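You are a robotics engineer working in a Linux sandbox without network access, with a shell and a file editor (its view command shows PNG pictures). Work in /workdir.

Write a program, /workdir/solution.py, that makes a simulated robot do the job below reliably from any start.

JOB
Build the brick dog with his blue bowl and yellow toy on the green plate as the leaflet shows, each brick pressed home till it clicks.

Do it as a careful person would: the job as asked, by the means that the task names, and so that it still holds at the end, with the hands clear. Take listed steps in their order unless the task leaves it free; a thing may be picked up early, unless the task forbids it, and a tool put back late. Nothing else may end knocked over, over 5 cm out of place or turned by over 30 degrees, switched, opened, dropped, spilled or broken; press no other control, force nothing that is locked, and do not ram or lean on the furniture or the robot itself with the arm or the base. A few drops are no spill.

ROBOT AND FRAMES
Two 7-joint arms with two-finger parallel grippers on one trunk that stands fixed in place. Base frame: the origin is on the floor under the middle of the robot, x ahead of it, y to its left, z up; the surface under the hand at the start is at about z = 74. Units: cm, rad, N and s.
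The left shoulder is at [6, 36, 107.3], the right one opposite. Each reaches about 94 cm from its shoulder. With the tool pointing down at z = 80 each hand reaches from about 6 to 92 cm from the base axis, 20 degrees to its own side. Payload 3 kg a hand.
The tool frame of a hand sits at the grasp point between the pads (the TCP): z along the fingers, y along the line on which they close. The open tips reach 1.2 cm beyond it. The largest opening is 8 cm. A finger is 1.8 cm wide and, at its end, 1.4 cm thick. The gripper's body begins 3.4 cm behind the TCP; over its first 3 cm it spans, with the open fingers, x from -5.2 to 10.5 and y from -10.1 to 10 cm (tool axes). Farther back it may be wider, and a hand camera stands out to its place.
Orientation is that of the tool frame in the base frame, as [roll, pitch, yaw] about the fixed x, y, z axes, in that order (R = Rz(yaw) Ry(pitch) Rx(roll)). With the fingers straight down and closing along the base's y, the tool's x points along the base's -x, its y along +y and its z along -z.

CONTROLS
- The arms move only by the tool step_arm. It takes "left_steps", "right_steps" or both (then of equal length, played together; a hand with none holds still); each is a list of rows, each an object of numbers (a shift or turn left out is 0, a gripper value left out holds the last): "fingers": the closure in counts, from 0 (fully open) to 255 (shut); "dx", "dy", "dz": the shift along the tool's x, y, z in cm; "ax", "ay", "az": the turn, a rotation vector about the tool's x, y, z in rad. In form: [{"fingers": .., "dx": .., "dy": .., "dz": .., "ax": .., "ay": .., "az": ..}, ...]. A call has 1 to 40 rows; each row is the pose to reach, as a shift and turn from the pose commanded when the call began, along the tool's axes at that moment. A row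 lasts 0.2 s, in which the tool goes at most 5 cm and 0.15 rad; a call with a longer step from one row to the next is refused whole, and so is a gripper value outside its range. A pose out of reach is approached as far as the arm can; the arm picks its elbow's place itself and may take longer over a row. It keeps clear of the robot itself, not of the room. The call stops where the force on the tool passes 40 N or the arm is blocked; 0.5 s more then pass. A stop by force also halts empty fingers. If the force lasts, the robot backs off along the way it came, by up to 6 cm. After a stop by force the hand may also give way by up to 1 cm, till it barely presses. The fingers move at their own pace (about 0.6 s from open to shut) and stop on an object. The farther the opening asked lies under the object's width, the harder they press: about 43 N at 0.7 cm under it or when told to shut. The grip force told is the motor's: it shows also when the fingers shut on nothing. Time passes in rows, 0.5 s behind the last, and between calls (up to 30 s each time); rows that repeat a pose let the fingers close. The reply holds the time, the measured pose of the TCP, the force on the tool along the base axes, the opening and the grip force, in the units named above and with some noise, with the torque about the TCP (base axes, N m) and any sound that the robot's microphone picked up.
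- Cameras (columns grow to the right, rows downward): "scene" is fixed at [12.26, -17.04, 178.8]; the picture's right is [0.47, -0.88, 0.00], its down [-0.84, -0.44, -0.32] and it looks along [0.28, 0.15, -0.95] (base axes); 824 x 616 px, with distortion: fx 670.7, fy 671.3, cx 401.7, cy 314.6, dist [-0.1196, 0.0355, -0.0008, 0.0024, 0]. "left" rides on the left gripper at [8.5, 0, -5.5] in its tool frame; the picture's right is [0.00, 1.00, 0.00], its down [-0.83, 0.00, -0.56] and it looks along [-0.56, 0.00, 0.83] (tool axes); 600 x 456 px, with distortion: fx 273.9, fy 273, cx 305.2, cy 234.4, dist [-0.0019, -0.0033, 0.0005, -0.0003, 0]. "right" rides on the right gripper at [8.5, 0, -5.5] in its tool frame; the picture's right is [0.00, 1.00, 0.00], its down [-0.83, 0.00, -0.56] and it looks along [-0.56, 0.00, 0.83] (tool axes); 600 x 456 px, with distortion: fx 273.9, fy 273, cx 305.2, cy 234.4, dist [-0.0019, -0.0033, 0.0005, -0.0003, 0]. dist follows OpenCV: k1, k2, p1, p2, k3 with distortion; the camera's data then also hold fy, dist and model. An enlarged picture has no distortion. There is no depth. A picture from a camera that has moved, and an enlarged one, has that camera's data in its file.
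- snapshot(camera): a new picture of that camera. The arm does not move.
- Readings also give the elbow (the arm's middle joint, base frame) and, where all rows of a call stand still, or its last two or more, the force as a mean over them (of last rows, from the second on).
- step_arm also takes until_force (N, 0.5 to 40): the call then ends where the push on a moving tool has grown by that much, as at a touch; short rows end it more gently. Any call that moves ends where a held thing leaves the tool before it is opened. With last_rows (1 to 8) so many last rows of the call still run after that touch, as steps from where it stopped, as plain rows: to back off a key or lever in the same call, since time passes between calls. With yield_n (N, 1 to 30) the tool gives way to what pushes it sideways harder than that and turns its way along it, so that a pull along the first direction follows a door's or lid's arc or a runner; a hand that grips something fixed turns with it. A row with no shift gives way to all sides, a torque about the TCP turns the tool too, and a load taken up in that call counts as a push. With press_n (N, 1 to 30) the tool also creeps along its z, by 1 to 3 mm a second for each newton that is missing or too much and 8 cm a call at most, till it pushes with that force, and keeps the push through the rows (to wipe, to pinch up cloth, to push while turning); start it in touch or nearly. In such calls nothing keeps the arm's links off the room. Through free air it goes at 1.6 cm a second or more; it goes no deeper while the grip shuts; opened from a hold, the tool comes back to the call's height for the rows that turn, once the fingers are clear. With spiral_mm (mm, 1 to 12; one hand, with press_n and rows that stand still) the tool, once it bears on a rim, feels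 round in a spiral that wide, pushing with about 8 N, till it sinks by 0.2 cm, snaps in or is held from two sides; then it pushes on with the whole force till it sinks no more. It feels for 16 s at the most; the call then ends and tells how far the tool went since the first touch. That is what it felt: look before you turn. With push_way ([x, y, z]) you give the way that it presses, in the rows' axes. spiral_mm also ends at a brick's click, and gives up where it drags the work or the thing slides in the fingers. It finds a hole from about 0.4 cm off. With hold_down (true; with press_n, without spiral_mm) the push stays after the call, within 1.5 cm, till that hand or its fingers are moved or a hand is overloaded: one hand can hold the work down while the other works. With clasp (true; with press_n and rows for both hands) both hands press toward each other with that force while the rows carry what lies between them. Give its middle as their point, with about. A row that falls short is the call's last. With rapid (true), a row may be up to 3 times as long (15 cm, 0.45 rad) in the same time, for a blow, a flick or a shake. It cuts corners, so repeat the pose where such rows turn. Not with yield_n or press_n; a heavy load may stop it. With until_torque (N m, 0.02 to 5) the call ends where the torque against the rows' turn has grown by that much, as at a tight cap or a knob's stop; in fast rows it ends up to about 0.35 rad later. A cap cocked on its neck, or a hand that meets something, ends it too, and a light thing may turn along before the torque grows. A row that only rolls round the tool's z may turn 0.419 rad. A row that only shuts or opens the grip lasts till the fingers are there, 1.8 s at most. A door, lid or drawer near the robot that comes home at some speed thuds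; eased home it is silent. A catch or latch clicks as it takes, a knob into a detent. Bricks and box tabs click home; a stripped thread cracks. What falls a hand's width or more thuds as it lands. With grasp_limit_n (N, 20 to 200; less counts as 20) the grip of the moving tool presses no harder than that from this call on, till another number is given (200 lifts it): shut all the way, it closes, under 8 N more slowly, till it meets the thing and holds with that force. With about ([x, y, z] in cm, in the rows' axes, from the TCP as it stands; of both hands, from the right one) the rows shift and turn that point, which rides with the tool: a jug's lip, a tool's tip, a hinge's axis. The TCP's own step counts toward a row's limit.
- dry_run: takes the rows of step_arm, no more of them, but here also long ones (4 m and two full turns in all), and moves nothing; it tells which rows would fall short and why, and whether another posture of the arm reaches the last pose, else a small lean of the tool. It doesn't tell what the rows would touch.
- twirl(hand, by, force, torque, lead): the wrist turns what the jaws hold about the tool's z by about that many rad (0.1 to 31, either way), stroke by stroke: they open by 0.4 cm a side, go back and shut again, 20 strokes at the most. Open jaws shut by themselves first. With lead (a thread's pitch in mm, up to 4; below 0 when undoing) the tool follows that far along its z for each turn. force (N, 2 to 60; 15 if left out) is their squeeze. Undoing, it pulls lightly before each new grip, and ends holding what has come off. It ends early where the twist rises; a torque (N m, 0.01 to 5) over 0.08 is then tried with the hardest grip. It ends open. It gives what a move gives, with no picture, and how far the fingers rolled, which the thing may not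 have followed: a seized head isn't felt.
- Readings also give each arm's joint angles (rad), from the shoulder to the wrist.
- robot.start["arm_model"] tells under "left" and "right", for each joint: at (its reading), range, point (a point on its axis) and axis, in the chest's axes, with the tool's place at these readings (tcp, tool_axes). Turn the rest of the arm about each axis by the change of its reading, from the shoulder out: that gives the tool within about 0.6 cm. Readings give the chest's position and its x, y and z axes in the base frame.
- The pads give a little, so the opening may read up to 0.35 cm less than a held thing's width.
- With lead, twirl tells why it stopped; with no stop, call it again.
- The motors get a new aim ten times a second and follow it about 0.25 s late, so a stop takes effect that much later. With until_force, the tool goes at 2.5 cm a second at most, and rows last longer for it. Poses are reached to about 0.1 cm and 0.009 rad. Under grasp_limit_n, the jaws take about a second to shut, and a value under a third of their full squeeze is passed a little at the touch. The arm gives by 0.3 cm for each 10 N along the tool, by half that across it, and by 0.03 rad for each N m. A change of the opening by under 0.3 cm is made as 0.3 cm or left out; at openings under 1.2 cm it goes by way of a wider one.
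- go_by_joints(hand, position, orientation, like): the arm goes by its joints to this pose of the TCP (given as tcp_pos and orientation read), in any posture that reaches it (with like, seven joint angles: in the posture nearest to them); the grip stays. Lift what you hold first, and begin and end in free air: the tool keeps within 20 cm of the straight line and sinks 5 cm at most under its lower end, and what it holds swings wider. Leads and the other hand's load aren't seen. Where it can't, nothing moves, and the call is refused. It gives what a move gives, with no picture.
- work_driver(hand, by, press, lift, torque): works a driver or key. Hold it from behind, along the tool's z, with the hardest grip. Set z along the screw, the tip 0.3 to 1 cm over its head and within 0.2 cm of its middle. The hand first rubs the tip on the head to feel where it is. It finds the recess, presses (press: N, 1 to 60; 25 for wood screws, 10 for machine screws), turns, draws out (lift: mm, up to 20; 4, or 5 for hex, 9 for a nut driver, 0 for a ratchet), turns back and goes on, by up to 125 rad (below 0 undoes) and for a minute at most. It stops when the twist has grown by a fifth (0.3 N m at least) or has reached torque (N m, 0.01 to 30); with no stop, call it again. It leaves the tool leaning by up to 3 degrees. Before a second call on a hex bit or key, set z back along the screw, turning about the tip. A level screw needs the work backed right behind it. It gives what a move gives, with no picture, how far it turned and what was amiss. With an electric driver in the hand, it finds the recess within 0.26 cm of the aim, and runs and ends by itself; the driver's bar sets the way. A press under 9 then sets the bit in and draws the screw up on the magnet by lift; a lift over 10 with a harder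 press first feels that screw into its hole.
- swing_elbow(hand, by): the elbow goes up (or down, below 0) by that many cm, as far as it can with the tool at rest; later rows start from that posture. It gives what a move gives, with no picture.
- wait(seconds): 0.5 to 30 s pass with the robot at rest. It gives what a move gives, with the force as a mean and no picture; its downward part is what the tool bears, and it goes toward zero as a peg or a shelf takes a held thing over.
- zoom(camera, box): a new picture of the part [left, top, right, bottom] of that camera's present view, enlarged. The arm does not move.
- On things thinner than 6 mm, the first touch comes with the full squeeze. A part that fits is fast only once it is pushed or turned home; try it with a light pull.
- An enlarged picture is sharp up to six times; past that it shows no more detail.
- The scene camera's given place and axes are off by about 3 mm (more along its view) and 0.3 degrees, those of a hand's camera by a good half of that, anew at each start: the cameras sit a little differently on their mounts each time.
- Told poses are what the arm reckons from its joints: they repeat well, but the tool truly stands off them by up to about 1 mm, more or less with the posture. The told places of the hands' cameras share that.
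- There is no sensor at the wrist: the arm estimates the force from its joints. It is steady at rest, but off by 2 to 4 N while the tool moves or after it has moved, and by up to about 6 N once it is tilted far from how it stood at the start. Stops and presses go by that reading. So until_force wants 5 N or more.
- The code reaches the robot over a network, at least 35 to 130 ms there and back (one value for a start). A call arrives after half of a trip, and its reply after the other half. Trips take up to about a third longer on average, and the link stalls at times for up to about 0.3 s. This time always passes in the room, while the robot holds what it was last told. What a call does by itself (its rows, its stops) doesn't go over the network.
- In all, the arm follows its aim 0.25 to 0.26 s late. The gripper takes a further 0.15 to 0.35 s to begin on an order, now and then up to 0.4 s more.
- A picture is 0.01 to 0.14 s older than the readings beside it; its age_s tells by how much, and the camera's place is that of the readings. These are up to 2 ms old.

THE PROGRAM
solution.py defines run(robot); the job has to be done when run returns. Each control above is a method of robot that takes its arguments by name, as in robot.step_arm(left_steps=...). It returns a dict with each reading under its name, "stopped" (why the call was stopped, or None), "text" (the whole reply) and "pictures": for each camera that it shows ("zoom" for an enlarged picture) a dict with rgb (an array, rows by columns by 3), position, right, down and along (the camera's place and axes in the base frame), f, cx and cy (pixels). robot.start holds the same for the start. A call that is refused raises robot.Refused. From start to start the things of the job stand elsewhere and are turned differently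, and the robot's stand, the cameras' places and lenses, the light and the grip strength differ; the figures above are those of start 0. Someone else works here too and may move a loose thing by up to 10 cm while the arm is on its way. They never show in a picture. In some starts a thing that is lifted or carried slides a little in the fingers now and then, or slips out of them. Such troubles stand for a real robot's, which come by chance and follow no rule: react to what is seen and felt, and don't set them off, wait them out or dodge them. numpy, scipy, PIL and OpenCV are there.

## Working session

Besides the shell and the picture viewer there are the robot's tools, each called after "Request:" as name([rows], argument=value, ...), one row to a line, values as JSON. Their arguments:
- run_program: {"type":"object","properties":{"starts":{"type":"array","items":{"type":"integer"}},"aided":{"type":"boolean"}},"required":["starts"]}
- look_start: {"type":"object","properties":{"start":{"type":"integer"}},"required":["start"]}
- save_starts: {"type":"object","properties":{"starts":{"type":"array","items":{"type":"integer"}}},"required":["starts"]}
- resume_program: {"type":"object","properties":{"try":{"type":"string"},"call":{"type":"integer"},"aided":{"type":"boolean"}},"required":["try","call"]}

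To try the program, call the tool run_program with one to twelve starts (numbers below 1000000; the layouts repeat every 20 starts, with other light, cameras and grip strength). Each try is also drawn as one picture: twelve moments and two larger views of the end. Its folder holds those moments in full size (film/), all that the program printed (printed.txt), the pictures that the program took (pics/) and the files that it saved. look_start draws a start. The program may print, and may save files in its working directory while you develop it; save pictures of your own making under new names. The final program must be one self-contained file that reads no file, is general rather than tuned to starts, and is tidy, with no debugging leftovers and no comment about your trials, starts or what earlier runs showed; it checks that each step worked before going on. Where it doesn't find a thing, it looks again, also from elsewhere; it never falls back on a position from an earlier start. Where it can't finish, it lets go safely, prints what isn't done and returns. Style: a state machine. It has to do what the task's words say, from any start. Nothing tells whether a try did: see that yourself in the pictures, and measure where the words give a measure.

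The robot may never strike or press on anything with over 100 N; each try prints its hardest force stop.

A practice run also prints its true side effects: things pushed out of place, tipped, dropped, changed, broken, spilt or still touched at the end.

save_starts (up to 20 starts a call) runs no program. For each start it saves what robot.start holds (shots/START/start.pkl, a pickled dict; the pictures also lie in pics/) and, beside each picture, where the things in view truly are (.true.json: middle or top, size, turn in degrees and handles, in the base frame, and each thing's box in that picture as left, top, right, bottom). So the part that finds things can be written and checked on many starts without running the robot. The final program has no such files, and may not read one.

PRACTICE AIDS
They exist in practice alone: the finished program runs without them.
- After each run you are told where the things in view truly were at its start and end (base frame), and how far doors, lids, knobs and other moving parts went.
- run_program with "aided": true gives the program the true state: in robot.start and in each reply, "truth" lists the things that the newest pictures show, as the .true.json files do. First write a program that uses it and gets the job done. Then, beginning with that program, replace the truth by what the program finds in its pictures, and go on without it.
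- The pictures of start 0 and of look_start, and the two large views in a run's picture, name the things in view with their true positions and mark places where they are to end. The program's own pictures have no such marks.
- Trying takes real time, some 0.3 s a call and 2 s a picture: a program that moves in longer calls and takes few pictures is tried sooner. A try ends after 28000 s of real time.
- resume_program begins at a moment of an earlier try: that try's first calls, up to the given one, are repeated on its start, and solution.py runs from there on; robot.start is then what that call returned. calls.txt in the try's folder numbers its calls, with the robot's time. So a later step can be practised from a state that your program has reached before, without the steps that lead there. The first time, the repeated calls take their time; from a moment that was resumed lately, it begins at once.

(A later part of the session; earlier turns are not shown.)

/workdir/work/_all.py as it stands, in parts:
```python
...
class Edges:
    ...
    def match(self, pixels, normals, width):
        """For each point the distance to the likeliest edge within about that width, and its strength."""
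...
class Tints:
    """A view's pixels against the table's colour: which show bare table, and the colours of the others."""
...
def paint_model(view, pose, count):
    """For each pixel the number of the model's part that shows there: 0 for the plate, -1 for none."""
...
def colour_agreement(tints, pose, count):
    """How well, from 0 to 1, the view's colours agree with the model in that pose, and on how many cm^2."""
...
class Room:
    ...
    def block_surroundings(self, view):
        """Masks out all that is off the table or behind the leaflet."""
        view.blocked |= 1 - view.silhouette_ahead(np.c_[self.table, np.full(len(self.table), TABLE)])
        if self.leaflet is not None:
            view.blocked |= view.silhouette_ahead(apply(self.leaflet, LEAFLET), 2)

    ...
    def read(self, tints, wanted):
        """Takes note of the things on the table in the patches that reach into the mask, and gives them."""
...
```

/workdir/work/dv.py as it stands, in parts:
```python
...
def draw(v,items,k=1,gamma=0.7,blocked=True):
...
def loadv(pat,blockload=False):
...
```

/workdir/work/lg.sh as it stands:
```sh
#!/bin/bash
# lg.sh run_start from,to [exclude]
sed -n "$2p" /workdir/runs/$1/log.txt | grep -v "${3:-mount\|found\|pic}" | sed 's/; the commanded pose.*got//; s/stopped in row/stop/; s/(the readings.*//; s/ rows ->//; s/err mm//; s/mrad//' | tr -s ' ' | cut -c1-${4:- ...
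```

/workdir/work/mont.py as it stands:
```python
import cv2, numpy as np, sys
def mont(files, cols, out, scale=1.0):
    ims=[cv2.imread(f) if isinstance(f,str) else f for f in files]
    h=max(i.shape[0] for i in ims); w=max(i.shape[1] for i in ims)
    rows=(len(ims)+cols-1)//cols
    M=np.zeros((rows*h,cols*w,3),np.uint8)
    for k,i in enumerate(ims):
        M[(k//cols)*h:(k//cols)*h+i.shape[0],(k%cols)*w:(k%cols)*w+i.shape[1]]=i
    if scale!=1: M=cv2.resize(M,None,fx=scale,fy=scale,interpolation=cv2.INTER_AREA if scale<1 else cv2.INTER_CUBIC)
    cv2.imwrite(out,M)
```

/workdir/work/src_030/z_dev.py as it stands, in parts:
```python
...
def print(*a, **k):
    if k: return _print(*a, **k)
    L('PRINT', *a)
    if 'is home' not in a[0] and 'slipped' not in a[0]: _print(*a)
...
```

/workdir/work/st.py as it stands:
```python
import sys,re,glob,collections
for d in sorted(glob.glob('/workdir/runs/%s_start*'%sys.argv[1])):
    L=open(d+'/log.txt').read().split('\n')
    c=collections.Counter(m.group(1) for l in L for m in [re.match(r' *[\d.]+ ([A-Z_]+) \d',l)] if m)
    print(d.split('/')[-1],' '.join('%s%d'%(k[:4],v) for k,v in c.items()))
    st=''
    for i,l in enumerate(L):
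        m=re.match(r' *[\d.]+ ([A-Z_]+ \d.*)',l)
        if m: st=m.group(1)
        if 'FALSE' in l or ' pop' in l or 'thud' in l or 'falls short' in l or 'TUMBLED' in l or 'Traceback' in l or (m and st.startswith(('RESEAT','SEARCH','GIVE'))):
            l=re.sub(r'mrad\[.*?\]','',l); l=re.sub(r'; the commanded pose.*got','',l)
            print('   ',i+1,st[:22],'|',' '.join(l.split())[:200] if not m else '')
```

View /workdir/work/m0.png

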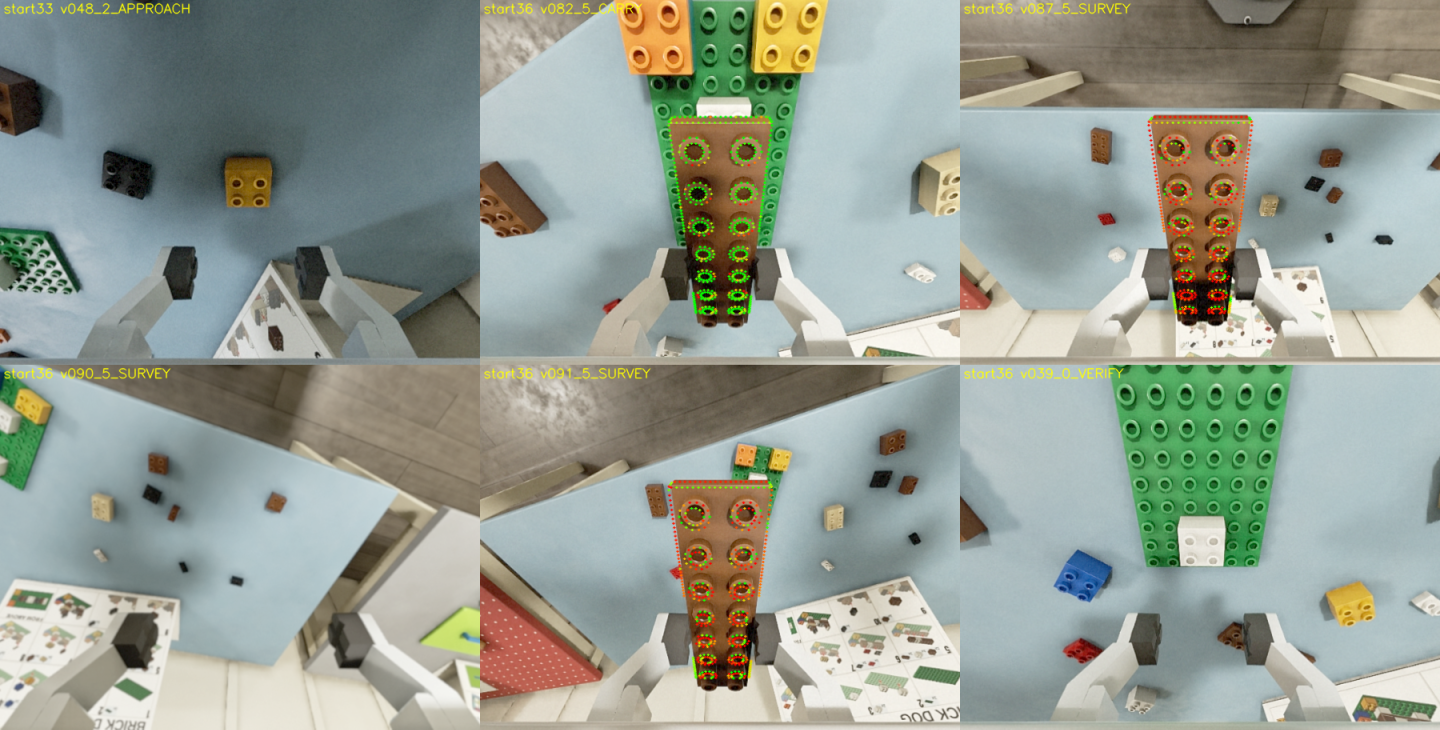

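```bash
cd /workdir/work && cat > t34.py <<'EOF'
from dv import *
ims=[]
PAL=np.uint8([(255,255,255),(60,60,60),(150,200,230),(0,230,255),(0,140,255),(30,70,130),(0,0,255),(255,80,0),(0,200,0),(200,180,160)])
for a in sys.argv[1:]:
    run,n=a.split(':')
    v=loadv('%s/v%03d_'%(run,int(n)),True); R=v.room; R.block_surroundings(v); t=Tints(v,v.d['tint'])
    print(a,colour_agreement(t,R.model,R.built),t.table_tint,v.d['tint'])
    im=PAL[t.labels]; im[v.blocked>0]=(90,0,90); o=paint_model(v,R.model,R.built)>=0
    cs,_=cv2.findContours(np.uint8(o),cv2.RETR_LIST,cv2.CHAIN_APPROX_NONE); cv2.drawContours(im,cs,-1,(0,0,0),1)
    ims+=[draw(v,[]),im]
mont(ims,2,'m0.png',1)
EOF
python t34.py 030_start33:48; python st.py 030 2>&1 | grep -A60 "start31" | cut -c1-150 | head -70
```

```text
030_start33:48 (np.float64(0.6327420761849375), np.float64(45.43862031798821)) [-0.253  0.066  4.277] [-0.26   0.106  4.874]
030_start31 SURV1 CHOO20 APPR20 GRAS20 CARR21 ALIG20 PRES32 VERI14 PRIN14 SET_7 RESE18 FIRM1 GIVE1
    834 RESEAT 14 black 1x2 pl | 
    848 RESEAT 14 black 1x2 pl | 
    862 RESEAT 14 black 1x2 pl | 
    871 PRESS 14 black 1x2 pla | 640.8 r 3 rows -> [ 47.85 -30.72 83.29] h3 err mm[-0.1 0. -1.2] F [-1.1, -1.3, 2.9] o 3.1 j0.5/-0.2/0.2 pop
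    874 RESEAT 14 black 1x2 pl | 
    913 RESEAT 14 black 1x2 pl | 
    927 RESEAT 14 black 1x2 pl | 
    941 RESEAT 14 black 1x2 pl | 
    955 RESEAT 14 black 1x2 pl | 
    1023 RESEAT 14 black 1x2 pl | 
    1037 RESEAT 14 black 1x2 pl | 
    1051 RESEAT 14 black 1x2 pl | 
    1065 RESEAT 14 black 1x2 pl | 
    1127 RESEAT 14 black 1x2 pl | 
    1141 RESEAT 14 black 1x2 pl | 
    1155 RESEAT 14 black 1x2 pl | 
    1169 RESEAT 14 black 1x2 pl | 
    1269 RESEAT 14 black 1x2 pl | 
    1283 RESEAT 14 black 1x2 pl | 
    1290 GIVE_UP 14 black 1x2 p | 
    1299 SET_DOWN 14 black 1x2  | 914.4 r 7 rows -> [ 56.05 -25.5 75.47] h-0 err mm[-0.1 -0.5 -1.5] F [-1.2, -1.0, 1.3] o 3.1 j0.3/-0.4/0.5 stopped in
030_start33 SURV7 CHOO8 APPR8 GRAS2 CARR2 ALIG2 PRES2 VERI2 PRIN2 GIVE1
    375 GIVE_UP 2 yellow 2x2 b | 
030_start34 SURV1 CHOO18 APPR17 GRAS17 CARR17 ALIG17 PRES17 VERI17 PRIN17 FINI1
030_start35 SURV1 CHOO20 APPR20 GRAS19 CARR18 ALIG17 PRES17 VERI17 PRIN17 SET_3 FINI1
    365 GRASP 6 brown 2x4 bric | 221.0 dry run: falls short
030_start36 SURV7 CHOO7 APPR7 GRAS6 CARR6 ALIG5 PRES5 VERI5 PRIN5 RECO1 GIVE1 SET_1
    441 GIVE_UP 5 brown 2x8 pl | 
030_start38 SURV1 CHOO20 APPR20 GRAS19 CARR19 RECO1 SCAN1 ALIG18 PRES21 VERI17 PRIN17 RESE4 SET_1 FINI1
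    92 SCAN 0 white 2x2 brick | 47.0 + white 2x2 brick [45.13 -9.56 75.12 y5.5] 0.97 TUMBLED up[-0. 0. 1.]
    101 APPROACH 0 white 2x2 b | 51.4 + white 2x2 brick [45.13 -9.51 75.08 y5.5] 0.98 TUMBLED up[0. 0. 1.]
    279 RESEAT 3 blue 2x2 bric | 
    293 RESEAT 3 blue 2x2 bric | 
    307 RESEAT 3 blue 2x2 bric | 
    321 RESEAT 3 blue 2x2 bric | 
030_start39 SURV1 CHOO18 APPR17 GRAS17 CARR17 ALIG17 PRES18 VERI17 PRIN17 RESE1 FINI1
    383 RESEAT 6 brown 2x4 bri | 
```

View /workdir/work/m0.png

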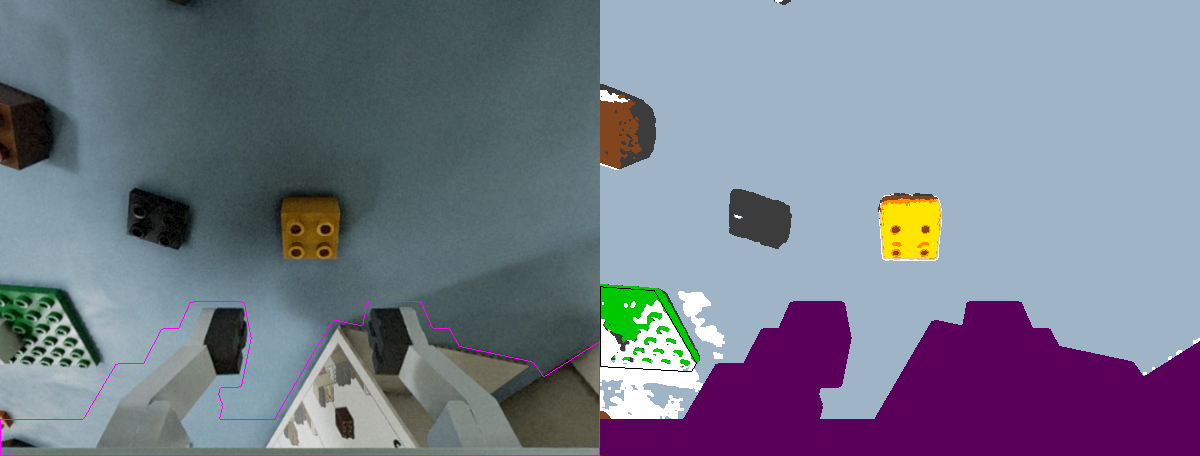

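```bash
cd /workdir/work && grep -n "PRESS 1[0-3]\|PRESS [89]" ../runs/030_start31/log.txt; ./lg.sh 030_start31 735,925 "pic\|found" 125 | grep -v "^ [0-9.]* \(CHOOSE\|plan\|+\)" | head -150
```

```text
518: 372.4 PRESS 8 brown 2x2 brick
570: 417.0 PRESS 9 black 2x2 plate
621: 445.5 PRESS 10 red 2x2 plate
671: 478.0 PRESS 11 brown 1x2 brick
722: 514.0 PRESS 12 beige 2x3 brick
777: 570.6 PRESS 13 white 1x2 plate
 526.0 model [41.50 -31.07 74.03 y4.0] mm[0.5 0.3 0.1] [ 0 1 -1] sup 0.75
 526.0 model [38.33 -31.28 73.99 y4.0] mm[-1.3 -0.6 -0.1] [-1 2 -6] sup 0.55
 526.0 model [38.37 -31.28 73.99 y-176.0] mm[ 0.9 0.6 -0.1] [ 1 -3 -6] sup 0.57
 526.0 APPROACH 13 white 1x2 plate
 529.4 r 11 [ 36. -54. 108.] h-0 [ 0.7 0.4 -0.1] [ 2 -4 -1] F [-0.9, 1.0, 2.3] o 4.08 j0.1/0.1/-0.6 
 535.2 l 21 [ 36.27 -19.57 82.34] h-101 [ 0.3 0. -0.6] [-4 -2 -2] F [-2.2, -0.7, 0.7] o 4.79 j2.4/0.7/-1.1 
 535.2 GRASP 13 white 1x2 plate
 541.5 l 21 [ 36. 54. 108.] h-0 [-0.8 -0.5 0.2] [2 0 2] F [-1.5, 0.0, -0.6] o 4.79 j0.5/0.4/-0.9 
 547.5 l 21 [ 37.01 -19.35 81.34] h-101 [ 0.4 0.1 -0.7] [ 4 -2 -2] F [-2.8, 0.5, -1.1] o 4.79 j2.5/0.7/-1.1 
 548.8 l 3 [ 37.01 -19.35 78.34] h-101 [0.2 0. 0. ] [-6 0 0] F [-3.4, 0.4, 1.7] o 4.79 j2.5/0.7/-1.1 
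 550.9 l 7 [ 37.01 -19.35 75.34] h-101 [-0.5 -0.1 -0.1] [-6 0 0] F [-3.5, -0.6, -0.2] o 4.79 j2.5/0.8/-1.2 until
 552.6 l 1 [ 37.01 -19.37 75.34] h-101 [-0.2 0.2 0.1] [ 1 0 -2] F [-2.8, 0.6, -0.9] o 3.1 j2.6/0.7/-1.2 
 554.0 l 4 [ 37.01 -19.35 79.34] h-101 [-0.3 0.7 -0.4] [-1 0 -2] F [-1.9, 0.8, -0.7] o 3.1 j2.5/0.7/-1.1 
 554.0 load mm[-0.4 0.2 1.4] [0 0 0] sup 0.84 in hand [-0.04 -0.02 1.2 ]
 554.0 mount [ 8.58 0.08 -5.42] [-466. -469. 1521.]
 554.0 CARRY 13 white 1x2 plate
 560.0 l 21 [ 36. 54. 108.] h-0 [-0.9 -0.3 -0.4] [-6 -2 4] F [-2.6, 1.7, 1.4] o 3.1 j0.5/0.3/-0.8 
 566.9 l 27 [ 34.35 -31.58 88.27] h-176 [-1.2 0.6 -1.4] [0 0 3] F [-1.8, 0.6, 0.2] o 3.1 j0.8/-0.8/-1.5 
 566.9 model [41.40 -31.17 74.02 y3.5] mm[-1.1 -0.9 -0.1] [ 0 1 -9] sup 0.39
 566.9 model [42.10 -31.13 74.04 y3.5] mm[0.1 1.4 0.4] [ 1 -2 6] sup 0.81
 566.9 model [42.09 -31.13 74.04 y-176.4] mm[-0.1 -1.4 0.4] [-1 1 7] sup 0.60
 566.9 mount [ 8.6 0.07 -5.4 ] [-467. -469. 1521.]
 566.9 ALIGN 13 white 1x2 plate
 566.9 load mm[ 0.2 -0. 0.1] [-1 0 -1] sup 0.90 in hand [-0.01 -0.02 1.2 ]
 566.9 mount [ 8.6 0.08 -5.4 ] [-467. -469. 1521.]
 569.0 l 4 [ 34.91 -31.58 85.36] h-176 [ 0.8 -0.4 0.7] [-3 -4 3] F [-1.8, 1.1, -0.8] o 3.1 j0.8/-0.8/-1.6 
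 570.6 l 5 [ 34.91 -31.58 83.36] h-176 [-0.7 -0.4 0.2] [-3 -4 3] F [-2.0, 1.0, -0.6] o 3.1 j0.8/-0.8/-1.6 until
 570.6 load mm[-0.8 0. -0.4] [0 0 0] sup 0.90 in hand [-0.08 -0.01 1.25]
 570.6 mount [ 8.6 0.08 -5.4 ] [-467. -469. 1521.]
 570.6 model [42.02 -31.16 74.00 y3.6] mm[-0.8 -0.3 -0.2] [ 0 -1 2] sup 0.78
 570.6 PRESS 13 white 1x2 plate
 572.3 l 3 [ 34.89 -31.62 82.96] h-176 [ 0.4 0.3 -0.3] [-2 2 -4] F [-2.7, 2.0, -0.7] o 3.1 j0.8/-0.8/-1.5 
 573.5 l 3 [ 34.89 -31.62 82.51] h-176 [ 0.1 0.3 -1.5] [-2 2 -4] F [-3.6, 1.5, 2.9] o 3.1 j0.8/-0.8/-1.5 
 576.3 l 11 [ 34.89 -31.62 82.56] h-176 [ 0.3 -0.3 -0.6] [-2 4 -4] F [-1.4, 1.2, -0.3] o 3.1 j0.8/-0.8/-1.5 
 577.7 l 4 [ 34.84 -31.49 82.06] h-176 [ 0.4 0.5 -3.2] [-7 4 -4] F [-1.0, -0.5, 3.5] o 3.1 j0.8/-0.8/-1.5 
 579.0 l 3 [ 34.84 -31.49 81.82] h-176 [ 0.4 0.8 -4.6] [-5 2 -4] F [-2.3, -0.5, 6.6] o 3.1 j0.8/-0.8/-1.5 click 
 580.0 l 2 [ 34.89 -31.62 82.25] h-176 [-0.1 -0.5 -0.3] [-3 2 -4] F [-1.5, -0.8, 0.1] o 3.1 j0.8/-0.8/-1.5 
 581.0 l 1 [ 34.89 -31.62 82.25] h-176 [-0.1 -0.5 -0.3] [-3 2 -4] F [-1.6, -0.6, -0.2] o 4.1 j0.8/-0.8/-1.5 
 582.4 l 4 [ 34.89 -31.6 89.26] h-176 [ 0.6 0.1 -0.2] [-3 2 -3] F [-2.4, -0.5, -0.6] o 4.1 j0.8/-0.8/-1.6 
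 582.4 VERIFY 13 white 1x2 plate
 582.4 model [42.10 -31.12 74.05 y3.0] mm[0.9 0.3 0.5] [ 0 0 -10] sup 0.80
 582.4 PRINT 14 of 17: the white 1x2 plate is home.
 582.4 model [42.10 -31.12 74.05 y3.0] mm[0.9 0.3 0.5] [ 0 1 -10] sup 0.83
 582.4 APPROACH 14 black 1x2 plate
 589.8 l 27 [ 36. 54. 108.] h-0 [0.1 0.1 0.1] [ 4 -2 4] F [-1.7, -0.3, -0.9] o 4.1 j0.5/0.4/-0.9 
 593.7 r 16 [41.16 2.39 82.34] h51 [-0.3 -0.6 1. ] [-4 0 2] F [-0.3, -1.0, 2.1] o 4.79 j0.6/-0.5/0.3 
 593.7 GRASP 14 black 1x2 plate
 596.0 r 3 [40.79 2.45 78.34] h51 [-0.1 0.4 -1.1] [-6 -1 -3] F [-1.7, -0.4, 1.2] o 4.79 j0.5/-0.6/0.4 
 598.0 r 7 [40.79 2.45 75.34] h51 [ 0.1 -0.1 -0.1] [-6 -1 -3] F [-0.4, 0.8, 1.7] o 4.79 j0.5/-0.7/0.4 until
 599.5 r 1 [40.79 2.45 75.34] h51 [ 0.2 -0.5 -0.3] [ 8 1 -2] F [0.9, 0.0, 2.5] o 3.1 j0.5/-0.7/0.4 
 600.9 r 4 [40.79 2.45 79.34] h51 [ 0.2 -0.5 0.4] [4 0 2] F [-2.7, 1.1, 0.4] o 3.1 j0.5/-0.6/0.4 
 600.9 load mm[ 0.3 -0.2 -0.2] [0 0 0] sup 0.86 in hand [-0.03 -0.02 1.36]
 600.9 mount [ 8.58 0.04 -5.42] [-473. -466. 1522.]
 600.9 CARRY 14 black 1x2 plate
 603.8 r 10 [ 47.65 -30.83 89.09] h3 [ 0.9 0.4 -0.4] [ 6 -2 1] F [-0.4, 2.1, 0.2] o 3.1 j0.6/0.0/0.0 
 603.8 model [42.22 -31.04 74.00 y3.3] mm[ 1.2 0.8 -0.5] [0 2 4] sup 0.38
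 603.8 model [38.32 -31.26 74.00 y3.3] mm[-1.2 -0.5 -0. ] [ 0 1 -6] sup 0.53
 603.8 model [38.32 -31.26 74.01 y-176.7] mm[1.2 0.5 0.1] [ 1 0 -6] sup 0.61
 603.8 mount [ 8.58 0.05 -5.42] [-472. -467. 1522.]
 603.8 ALIGN 14 black 1x2 plate
 603.8 load mm[ 1. 0.2 -0.6] [0 0 0] sup 0.82 in hand [-0.13 0.01 1.42]
 603.8 mount [ 8.58 0.04 -5.42] [-472. -467. 1522.]
 605.8 r 4 [ 47.69 -30.73 86.19] h3 [-0.5 0.3 -0.1] [-1 -2 -3] F [-1.0, -1.4, 1.8] o 3.1 j0.6/-0.1/0.1 
 607.4 r 5 [ 47.69 -30.73 84.19] h3 [-0.1 -0.6 -0.2] [-1 -2 -2] F [-1.6, -0.9, 2.0] o 3.1 j0.5/-0.2/0.2 until
 607.4 load mm[-0. -0. -0.1] [0 0 0] sup 0.84 in hand [-0.13 0. 1.42]
 607.4 mount [ 8.58 0.04 -5.42] [-472. -467. 1522.]
 607.4 model [42.24 -31.04 74.00 y3.3] mm[ 0.1 -0. -0. ] [ 0 -1 0] sup 0.35
 607.4 PRESS 14 black 1x2 plate
 609.1 r 3 [ 47.69 -30.73 83.8 ] h3 [-0.2 -0. -0.4] [-2 -1 -3] F [-1.7, 0.6, 1.6] o 3.1 j0.5/-0.2/0.2 
 610.3 r 3 [ 47.69 -30.73 83.35] h3 [-0.3 -0.2 -0.8] [-3 -1 -1] F [-0.6, 0.3, 3.5] o 3.1 j0.5/-0.2/0.2 
 613.1 r 11 [ 47.69 -30.73 83.33] h3 [-0.6 -0.2 -1. ] [-2 -1 -3] F [-1.1, -1.6, 4.2] o 3.1 j0.5/-0.2/0.2 
 614.4 r 3 [ 47.61 -30.74 83.11] h3 [-1.4 -0.2 -3.1] [ 1 -2 -1] F [-1.2, -2.6, 8.8] o 3.1 j0.5/-0.2/0.2 
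 615.4 r 2 [ 47.61 -30.74 83.1 ] h3 [-1.4 -0.1 -3.2] [ 1 -2 -1] F [-1.2, -2.5, 8.7] o 3.1 j0.5/-0.2/0.2 
 616.4 r 2 [ 47.69 -30.73 83.39] h3 [ 0. 0.1 -0.4] [-1 1 -1] F [-2.1, -1.4, 4.5] o 3.1 j0.5/-0.2/0.2 
 616.4 RESEAT 14 black 1x2 plate
 616.4 load mm[ 0. 0. -0.] [0 0 0] sup 0.84 in hand [-0.13 0. 1.42]
 616.4 mount [ 8.58 0.04 -5.42] [-472. -467. 1522.]
 616.4 model [42.22 -31.07 74.00 y3.3] mm[-0.1 -0.3 0. ] [0 1 0] sup 0.35
 618.3 r 4 [ 47.69 -30.73 83.89] h3 [-0.1 -0.1 0.5] [-2 0 -2] F [-0.7, -0.2, -0.4] o 3.1 j0.5/-0.2/0.2 
 618.3 PRESS 14 black 1x2 plate
 619.3 r 2 [ 47.78 -30.76 83.72] h3 [-0. 0.2 -0.1] [-2 -1 -2] F [-0.7, 0.7, 0.5] o 3.1 j0.5/-0.2/0.2 
 620.5 r 3 [ 47.78 -30.76 83.27] h3 [-0.3 0.1 -1.8] [-2 -1 -2] F [-1.0, -0.3, 2.2] o 3.1 j0.5/-0.2/0.2 
 623.3 r 11 [ 47.78 -30.76 83.35] h3 [-0.3 -0.2 -1. ] [-1 -2 6] F [-0.1, -1.0, 4.1] o 3.1 j0.5/-0.2/0.2 
 624.5 r 3 [ 47.72 -30.77 83.13] h3 [-0.9 -0.1 -3.1] [ 1 -3 6] F [0.1, -1.9, 8.5] o 3.1 j0.5/-0.2/0.2 
 625.6 r 2 [ 47.72 -30.77 83.12] h3 [-0.9 -0.1 -3.2] [ 1 -3 6] F [-0.2, -1.7, 8.6] o 3.1 j0.5/-0.2/0.2 
 626.6 r 2 [ 47.78 -30.76 83.41] h3 [-0.2 -0. -0.4] [0 0 8] F [-1.7, -0.7, 1.4] o 3.1 j0.5/-0.2/0.2 
 626.6 RESEAT 14 black 1x2 plate
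 626.6 load mm[ 0.9 -0. -0.7] [0 0 0] sup 0.84 in hand [-0.12 -0. 1.42]
 626.6 mount [ 8.58 0.04 -5.42] [-472. -467. 1522.]
 626.6 model [42.22 -31.06 74.02 y3.3] mm[-0. 0.1 0.2] [ 0 -1 0] sup 0.33
 628.2 r 3 [ 47.78 -30.76 83.91] h3 [ 0.1 0.4 -0.3] [ 0 -2 8] F [-1.8, 0.3, 0.7] o 3.1 j0.5/-0.2/0.2 
 628.2 PRESS 14 black 1x2 plate
 629.2 r 2 [ 47.69 -30.75 83.74] h3 [-0.5 0.2 -0.3] [-2 2 8] F [-2.3, -0.3, 1.1] o 3.1 j0.5/-0.2/0.2 
 630.4 r 3 [ 47.69 -30.75 83.29] h3 [-0.6 -0.2 -1.3] [ 1 2 -1] F [-2.0, -1.5, 6.0] o 3.1 j0.5/-0.2/0.2 
 633.3 r 11 [ 47.69 -30.75 83.33] h3 [-0.6 -0.1 -1. ] [-1 0 -2] F [1.2, -0.6, 4.7] o 3.1 j0.5/-0.2/0.2 
 634.5 r 3 [ 47.62 -30.76 83.11] h3 [-1.2 -0.3 -3.2] [ 1 -1 -2] F [0.9, 0.6, 9.1] o 3.1 j0.5/-0.2/0.2 
 635.5 r 2 [ 47.62 -30.76 83.11] h3 [-1.2 -0.3 -3.2] [ 1 -1 -2] F [0.9, 0.5, 9.2] o 3.1 j0.5/-0.2/0.2 
 636.5 r 2 [ 47.69 -30.75 83.4 ] h3 [ 0.3 0. -0.4] [-2 2 -1] F [0.4, 0.3, 2.2] o 3.1 j0.5/-0.2/0.2 
 636.5 RESEAT 14 black 1x2 plate
 636.5 load mm[ 1.1 0. -0.8] [0 0 0] sup 0.85 in hand [-0.13 0. 1.42]
 636.5 mount [ 8.58 0.04 -5.42] [-472. -467. 1522.]
 636.5 model [42.19 -31.04 74.02 y3.3] mm[-0.3 0.3 0. ] [1 1 1] sup 0.35
 638.4 r 4 [ 47.69 -30.75 83.9 ] h3 [-0.1 -0.2 0.1] [ 0 2 -1] F [0.2, 0.1, 0.5] o 3.1 j0.5/-0.2/0.2 
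 638.4 PRESS 14 black 1x2 plate
 639.6 r 3 [ 47.85 -30.72 83.74] h3 [ 0.5 -0.4 -0.2] [-1 1 -1] F [-0.1, -0.5, 0.4] o 3.1 j0.5/-0.2/0.2 
 640.8 r 3 [ 47.85 -30.72 83.29] h3 [-0.1 0. -1.2] [1 1 0] F [-1.1, -1.3, 2.9] o 3.1 j0.5/-0.2/0.2 pop 
 643.6 r 11 [ 47.85 -30.72 83.31] h3 [-0.4 -0.3 -1. ] [ 0 -1 -1] F [-1.2, -0.6, 3.9] o 3.1 j0.5/-0.2/0.2 
 644.6 r 2 [ 47.85 -30.72 83.38] h3 [-0.3 -0.3 -0.3] [ 0 -1 -1] F [-1.4, -0.6, 4.1] o 3.1 j0.5/-0.2/0.2 
 644.6 RESEAT 14 black 1x2 plate
 646.0 r 4 [ 47.85 -30.72 84.18] h3 [-0. -0.2 0.2] [-1 1 0] F [-1.7, 0.2, 0.0] o 3.1 j0.5/-0.2/0.2 
 646.0 risen False
 647.6 r 4 [ 47.85 -30.72 87.38] h3 [ 0.2 -0.2 -0.2] [-1 1 0] F [-0.5, 1.7, -0.5] o 3.1 j0.6/-0.0/0.1 
 647.6 FIRM_UP 14 black 1x2 plate
 648.6 r 2 [ 45.36 -30.87 88.46] h3 [ 0.2 -0.6 -0.2] [ 0 1 -1] F [-0.8, -0.1, 1.5] o 3.1 j0.6/0.1/-0.0 
 650.5 r 6 [ 45.36 -30.87 84.46] h3 [0.5 0.5 0.3] [-1 1 -1] F [-0.3, 0.5, -0.9] o 3.1 j0.5/-0.1/0.1 
 652.5 r 7 [ 45.25 -30.88 83.37] h3 [-0.5 0.3 -0.7] [ 0 -1 0] F [0.5, 0.3, 2.2] o 3.1 j0.5/-0.2/0.2 
 653.9 r 4 [ 45.23 -30.89 82.93] h3 [-1.1 0.2 -4.9] [ 2 -6 0] F [-2.7, 1.5, 15.7] o 3.1 j0.5/-0.2/0.2 
 654.9 r 2 [ 45.2 -30.89 82.78] h3 [-1.5 0.2 -6.4] [ 2 -8 0] F [-1.8, 1.0, 18.1] o 3.1 j0.5/-0.2/0.2 
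 655.9 r 2 [ 45.36 -30.87 83.39] h3 [-0.2 0.3 -0.7] [ 1 -1 0] F [0.1, -0.1, 5.4] o 3.1 j0.5/-0.2/0.2 
 657.3 r 4 [ 45.36 -30.87 88.46] h3 [ 0.1 0.7 -0.3] [-1 1 0] F [0.0, 0.4, 1.6] o 3.1 j0.6/0.1/-0.0 
 657.3 CARRY 14 black 1x2 plate
 658.4 r 2 [ 47.76 -30.73 89.04] h3 [-0.5 -0.6 0.1] [-1 1 0] F [-1.3, 0.4, 1.6] o 3.1 j0.6/0.0/0.0 
 658.4 model [42.20 -31.04 74.00 y3.2] mm[ 0.1 -0. -0.2] [-2 0 -2] sup 0.36
 658.4 model [38.29 -31.26 74.00 y-176.7] mm[1.1 0.5 0. ] [ 1 1 -7] sup 0.59
 658.4 model [38.29 -31.26 74.02 y3.3] mm[-1.1 -0.5 0.2] [ 0 -1 -7] sup 0.51
 658.4 mount [ 8.58 0.03 -5.42] [-472. -466. 1522.]
 658.4 ALIGN 14 black 1x2 plate
 658.4 load mm[ 1. 0. -0.7] [0 0 0] sup 0.85 in hand [-0.12 0. 1.41]
 658.4 mount [ 8.58 0.03 -5.42] [-472. -466. 1522.]
 660.5 r 4 [ 47.66 -30.73 86.19] h3 [-0.3 -0.4 0.1] [-4 1 -3] F [-1.3, -0.3, 2.0] o 3.1 j0.5/-0.1/0.1 
 662.3 r 5 [ 47.66 -30.73 84.19] h3 [-0.3 -0.4 0.7] [ 6 3 -2] F [-1.3, 1.2, 0.7] o 3.1 j0.6/-0.2/0.2 until
 662.3 load mm[ 0.2 -0. -0.2] [0 0 0] sup 0.84 in hand [-0.14 -0. 1.43]
 662.3 mount [ 8.58 0.03 -5.42] [-472. -466. 1522.]
 662.3 model [42.23 -31.07 73.98 y3.3] mm[ 0.3 -0.4 -0.2] [1 0 1] sup 0.34
 662.3 PRESS 14 black 1x2 plate
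 664.0 r 3 [ 47.67 -30.77 83.79] h3 [0.1 0.2 0.2] [ 6 4 -3] F [-1.8, 1.2, 0.9] o 3.1 j0.6/-0.2/0.2 
 665.2 r 3 [ 47.67 -30.77 83.34] h3 [-0.2 0.2 -0.9] [5 4 0] F [-1.2, 0.7, 3.6] o 3.1 j0.5/-0.3/0.3 
 668.0 r 11 [ 47.67 -30.77 83.33] h3 [-1. 0.1 -1.2] [4 2 0] F [0.6, -0.6, 3.5] o 3.1 j0.5/-0.3/0.3 
 669.0 r 2 [ 47.6 -30.77 83.13] h3 [-1.1 0.1 -2.9] [ 4 -5 -1] F [1.7, 0.6, 8.5] o 3.1 j0.5/-0.3/0.3 
 670.0 r 2 [ 47.6 -30.77 83.1 ] h3 [-1.2 0.2 -3.2] [ 4 -1 -1] F [-0.5, -0.9, 9.0] o 3.1 j0.5/-0.3/0.3 
 671.0 r 2 [ 47.67 -30.77 83.39] h3 [-0.3 0.1 -0.3] [ 4 1 -1] F [-1.2, -0.2, 1.3] o 3.1 j0.5/-0.3/0.3 
 671.0 RESEAT 14 black 1x2 plate
 671.0 load mm[-0. -0. 0.] [0 0 0] sup 0.84 in hand [-0.14 -0. 1.43]
 671.0 mount [ 8.58 0.03 -5.42] [-472. -466. 1522.]
 671.0 model [42.21 -31.04 74.00 y3.3] mm[-0.2 0.3 0.2] [-1 0 0] sup 0.34
 672.9 r 4 [ 47.67 -30.77 83.89] h3 [-0.2 0.1 0.1] [ 4 1 -1] F [1.2, -0.6, -0.1] o 3.1 j0.6/-0.2/0.2 
 672.9 PRESS 14 black 1x2 plate
 673.9 r 2 [ 47.77 -30.72 83.72] h3 [ 0.4 -0.1 -0.3] [3 1 0] F [-0.1, 0.4, 0.9] o 3.1 j0.6/-0.2/0.2 
 675.1 r 3 [ 47.77 -30.72 83.27] h3 [-0.3 -0.3 -1.5] [3 1 0] F [-1.6, 0.5, 6.1] o 3.1 j0.5/-0.3/0.3 
 677.9 r 11 [ 47.77 -30.72 83.32] h3 [-1.2 -0.1 -1. ] [ 3 -1 0] F [0.6, -0.7, 4.5] o 3.1 j0.5/-0.3/0.3 
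```

```bash
cd /workdir/work && cat > t35.py <<'EOF'
import re,glob,sys,numpy as np
for f in sorted(glob.glob('/workdir/runs/%s_start*/log.txt'%sys.argv[1])):
    L=open(f).read().split('\n'); s=[];c=[]
    for i,l in enumerate(L):
        if re.match(r' *[\d.]+ PRESS',l) and 'model' in L[i-1]: s.append(float(L[i-1].split('sup')[1]))
        if re.match(r' *[\d.]+ VERIFY',l) and 'model' in L[i+2]: c.append(float(L[i+2].split('sup')[1]))
    print(f.split('/')[-2],'sight',np.sort(s)[:6],'med',np.median(s),'verify',np.sort(c)[:4])
EOF
python t35.py 030; python t35.py 016 | cut -c1-120; python st.py 030 2>&1 | grep -B60 "start31" | cut -c1-150
```

```text
030_start25 sight [0.83 0.84 0.86 0.87 0.89] med 0.86 verify [0.77 0.77 0.81 0.82]
030_start26 sight [0.39 0.51 0.77 0.79 0.8  0.8 ] med 0.84 verify [0.64 0.73 0.73 0.74]
030_start28 sight [0.67 0.75 0.75 0.79 0.79 0.8 ] med 0.81 verify [0.66 0.68 0.68 0.68]
030_start29 sight [0.74 0.77 0.78 0.79 0.8  0.81] med 0.82 verify [0.65 0.68 0.69 0.7 ]
030_start30 sight [0.32 0.76 0.77 0.78 0.8  0.82] med 0.83 verify [0.35 0.7  0.7  0.7 ]
030_start31 sight [0.34 0.34 0.34 0.35 0.35 0.78] med 0.81 verify [0.66 0.66 0.67 0.67]
030_start33 sight [0.84 0.87] med 0.855 verify [0.74 0.79]
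030_start34 sight [0.79 0.8  0.8  0.81 0.82 0.83] med 0.84 verify [0.67 0.68 0.69 0.73]
030_start35 sight [0.48 0.79 0.8  0.8  0.81 0.82] med 0.83 verify [0.68 0.7  0.71 0.72]
030_start36 sight [0.84 0.85 0.86 0.9  0.93] med 0.86 verify [0.81 0.81 0.82 0.82]
030_start38 sight [0.5  0.5  0.73 0.77 0.79 0.81] med 0.825 verify [0.69 0.69 0.7  0.71]
030_start39 sight [0.56 0.72 0.76 0.77 0.79 0.82] med 0.85 verify [0.57 0.59 0.62 0.75]
016_start10 sight [0.79 0.79 0.82 0.82 0.82 0.83] med 0.825 verify [0.68 0.7  0.73 0.76]
016_start11 sight [0.68 0.72 0.73 0.73 0.74 0.75] med 0.81 verify [0.63 0.65 0.66 0.67]
016_start13 sight [0.49 0.65 0.71 0.75 0.76 0.76] med 0.79 verify [0.62 0.63 0.63 0.69]
016_start14 sight [0.79 0.79 0.8  0.81 0.81 0.82] med 0.85 verify [0.64 0.68 0.72 0.73]
016_start15 sight [0.46 0.76 0.79 0.8  0.81 0.81] med 0.82 verify [0.67 0.68 0.68 0.68]
016_start16 sight [0.69 0.74 0.78 0.8  0.83 0.83] med 0.84 verify [0.64 0.74 0.74 0.74]
016_start18 sight [0.47 0.52 0.72 0.75 0.75 0.75] med 0.77 verify [0.61 0.63 0.64 0.64]
016_start19 sight [0.52 0.53 0.54 0.75 0.79 0.79] med 0.82 verify [0.68 0.7  0.74 0.74]
016_start5 sight [0.54 0.66 0.69 0.71 0.71 0.71] med 0.785 verify [0.58 0.58 0.59 0.63]
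016_start6 sight [0.72 0.9  0.91] med 0.9 verify [0.74 0.76 0.84]
016_start8 sight [0.51 0.68 0.71 0.75 0.75 0.77] med 0.8 verify [0.59 0.61 0.63 0.65]
016_start9 sight [0.78 0.78 0.79 0.79 0.81 0.81] med 0.83 verify [0.66 0.68 0.7  0.71]
030_start25 SURV1 CHOO10 APPR10 GRAS8 CARR7 ALIG5 PRES5 VERI5 PRIN5 RECO2 SEAR1
    379 RECOVER 5 brown 2x8 pl | 219.9 + brown 2x8 plate [52.92 -29.23 80.62 y-168.2] 0.66 TUMBLED up[ 0.31 -0.95 0.04]
    383 SEARCH 5 brown 2x8 pla | 
    392 SEARCH 5 brown 2x8 pla | 235.9 + brown 2x8 plate [54.11 -30.47 74.89 y18.2] 0.83 TUMBLED up[0.08 0.13 0.99]
    402 APPROACH 5 brown 2x8 p | 252.8 Traceback (most recent call last):
030_start26 SURV2 CHOO20 APPR20 GRAS18 CARR20 ALIG18 PRES21 VERI17 PRIN17 SEAR1 RESE4 SET_1 FINI1
    181 SEARCH 2 yellow 2x2 br | 
    325 RESEAT 4 orange 2x2 pl | 
    339 RESEAT 4 orange 2x2 pl | 
    353 RESEAT 4 orange 2x2 pl | 
    367 RESEAT 4 orange 2x2 pl | 
030_start28 SURV1 CHOO23 APPR22 GRAS22 CARR20 ALIG17 PRES17 VERI17 PRIN17 RECO2 FINI1
    543 GRASP 9 black 2x2 plat | 348.9 dry run: falls short
    554 GRASP 9 black 2x2 plat | 358.2 dry run: falls short
    566 GRASP 9 black 2x2 plat | 371.1 dry run: falls short
030_start29 SURV1 CHOO19 APPR17 GRAS17 CARR17 ALIG17 PRES17 VERI17 PRIN17 FIRM1 SEAR1 FINI1
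    719 PRESS 13 white 1x2 pla | 419.3 r 2 rows -> [ 54.66 -10.26 82.41] h83 err mm[ 0.3 -0.1 -0.3] F [0.4, 0.3, 3.2] o 3.1 j0.4/-0.3/-0.7 pop
    852 SEARCH 16 black 1x2 br | 
030_start30 SURV1 CHOO29 APPR28 GRAS26 CARR27 ALIG19 PRES25 VERI18 PRIN17 RESE9 FIRM2 SET_7 SEAR3 RECO1 SCAN1 HAND1 FINI1
    223 RESEAT 2 yellow 2x2 br | 
    614 SEARCH 10 red 2x2 plat | 
    623 SEARCH 10 red 2x2 plat | 
    822 RESEAT 13 white 1x2 pl | 
    836 RESEAT 13 white 1x2 pl | 
    850 RESEAT 13 white 1x2 pl | 
    864 RESEAT 13 white 1x2 pl | 
    899 SCAN 13 white 1x2 plat | 555.5 + white 1x2 plate [62.17 -22.94 80.83 y-92.5] 0.71 TUMBLED up[ 0.05 0.77 -0.64]
    908 APPROACH 13 white 1x2  | 573.1 + white 1x2 plate [62.32 -22.75 81.39 y-55.9] 0.80 TUMBLED up[ 0.11 0.79 -0.61]
    914 GRASP 13 white 1x2 pla | 589.5 r 1 rows -> [ 61.87 -22.71 81.72] h-97 err mm[ 4.5 6.4 -4.5] F [6.3, -1.8, 11.4] o 4.93 j-0.3/1.8/0.1 FALSE
    915 GRASP 13 white 1x2 pla | 590.7 r 3 rows -> [ 60.78 -22.58 87.14] h-97 err mm[-5. -7. 5.4] F [2.6, 1.2, -1.9] o 5.0 j-0.3/1.7/0.2 FALSE
    916 SEARCH 13 white 1x2 pl | 
    928 SEARCH 13 white 1x2 pl | 596.5 + white 1x2 plate [69.80 -24.03 75.06 y92.0] 0.92 TUMBLED up[ 0. 0. -1.]
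    1002 RESEAT 13 white 1x2 pl | 
    1015 RESEAT 13 white 1x2 pl | 
    1028 RESEAT 13 white 1x2 pl | 
    1041 RESEAT 13 white 1x2 pl | 
    1056 SET_DOWN 13 white 1x2  | 690.4 r 7 rows -> [ 57.65 -32.07 75.35] h45 err mm[-0.4 -0.2 -1.2] F [0.2, -1.3, -2.6] o 3.11 j-0.3/0.4/-1.0 stopped
    1069 APPROACH 13 white 1x2  | 694.4 + white 1x2 plate [57.52 -32.23 75.09 y45.4] 0.98 TUMBLED up[-0. 0.01 -1. ]
030_start31 SURV1 CHOO20 APPR20 GRAS20 CARR21 ALIG20 PRES32 VERI14 PRIN14 SET_7 RESE18 FIRM1 GIVE1
```

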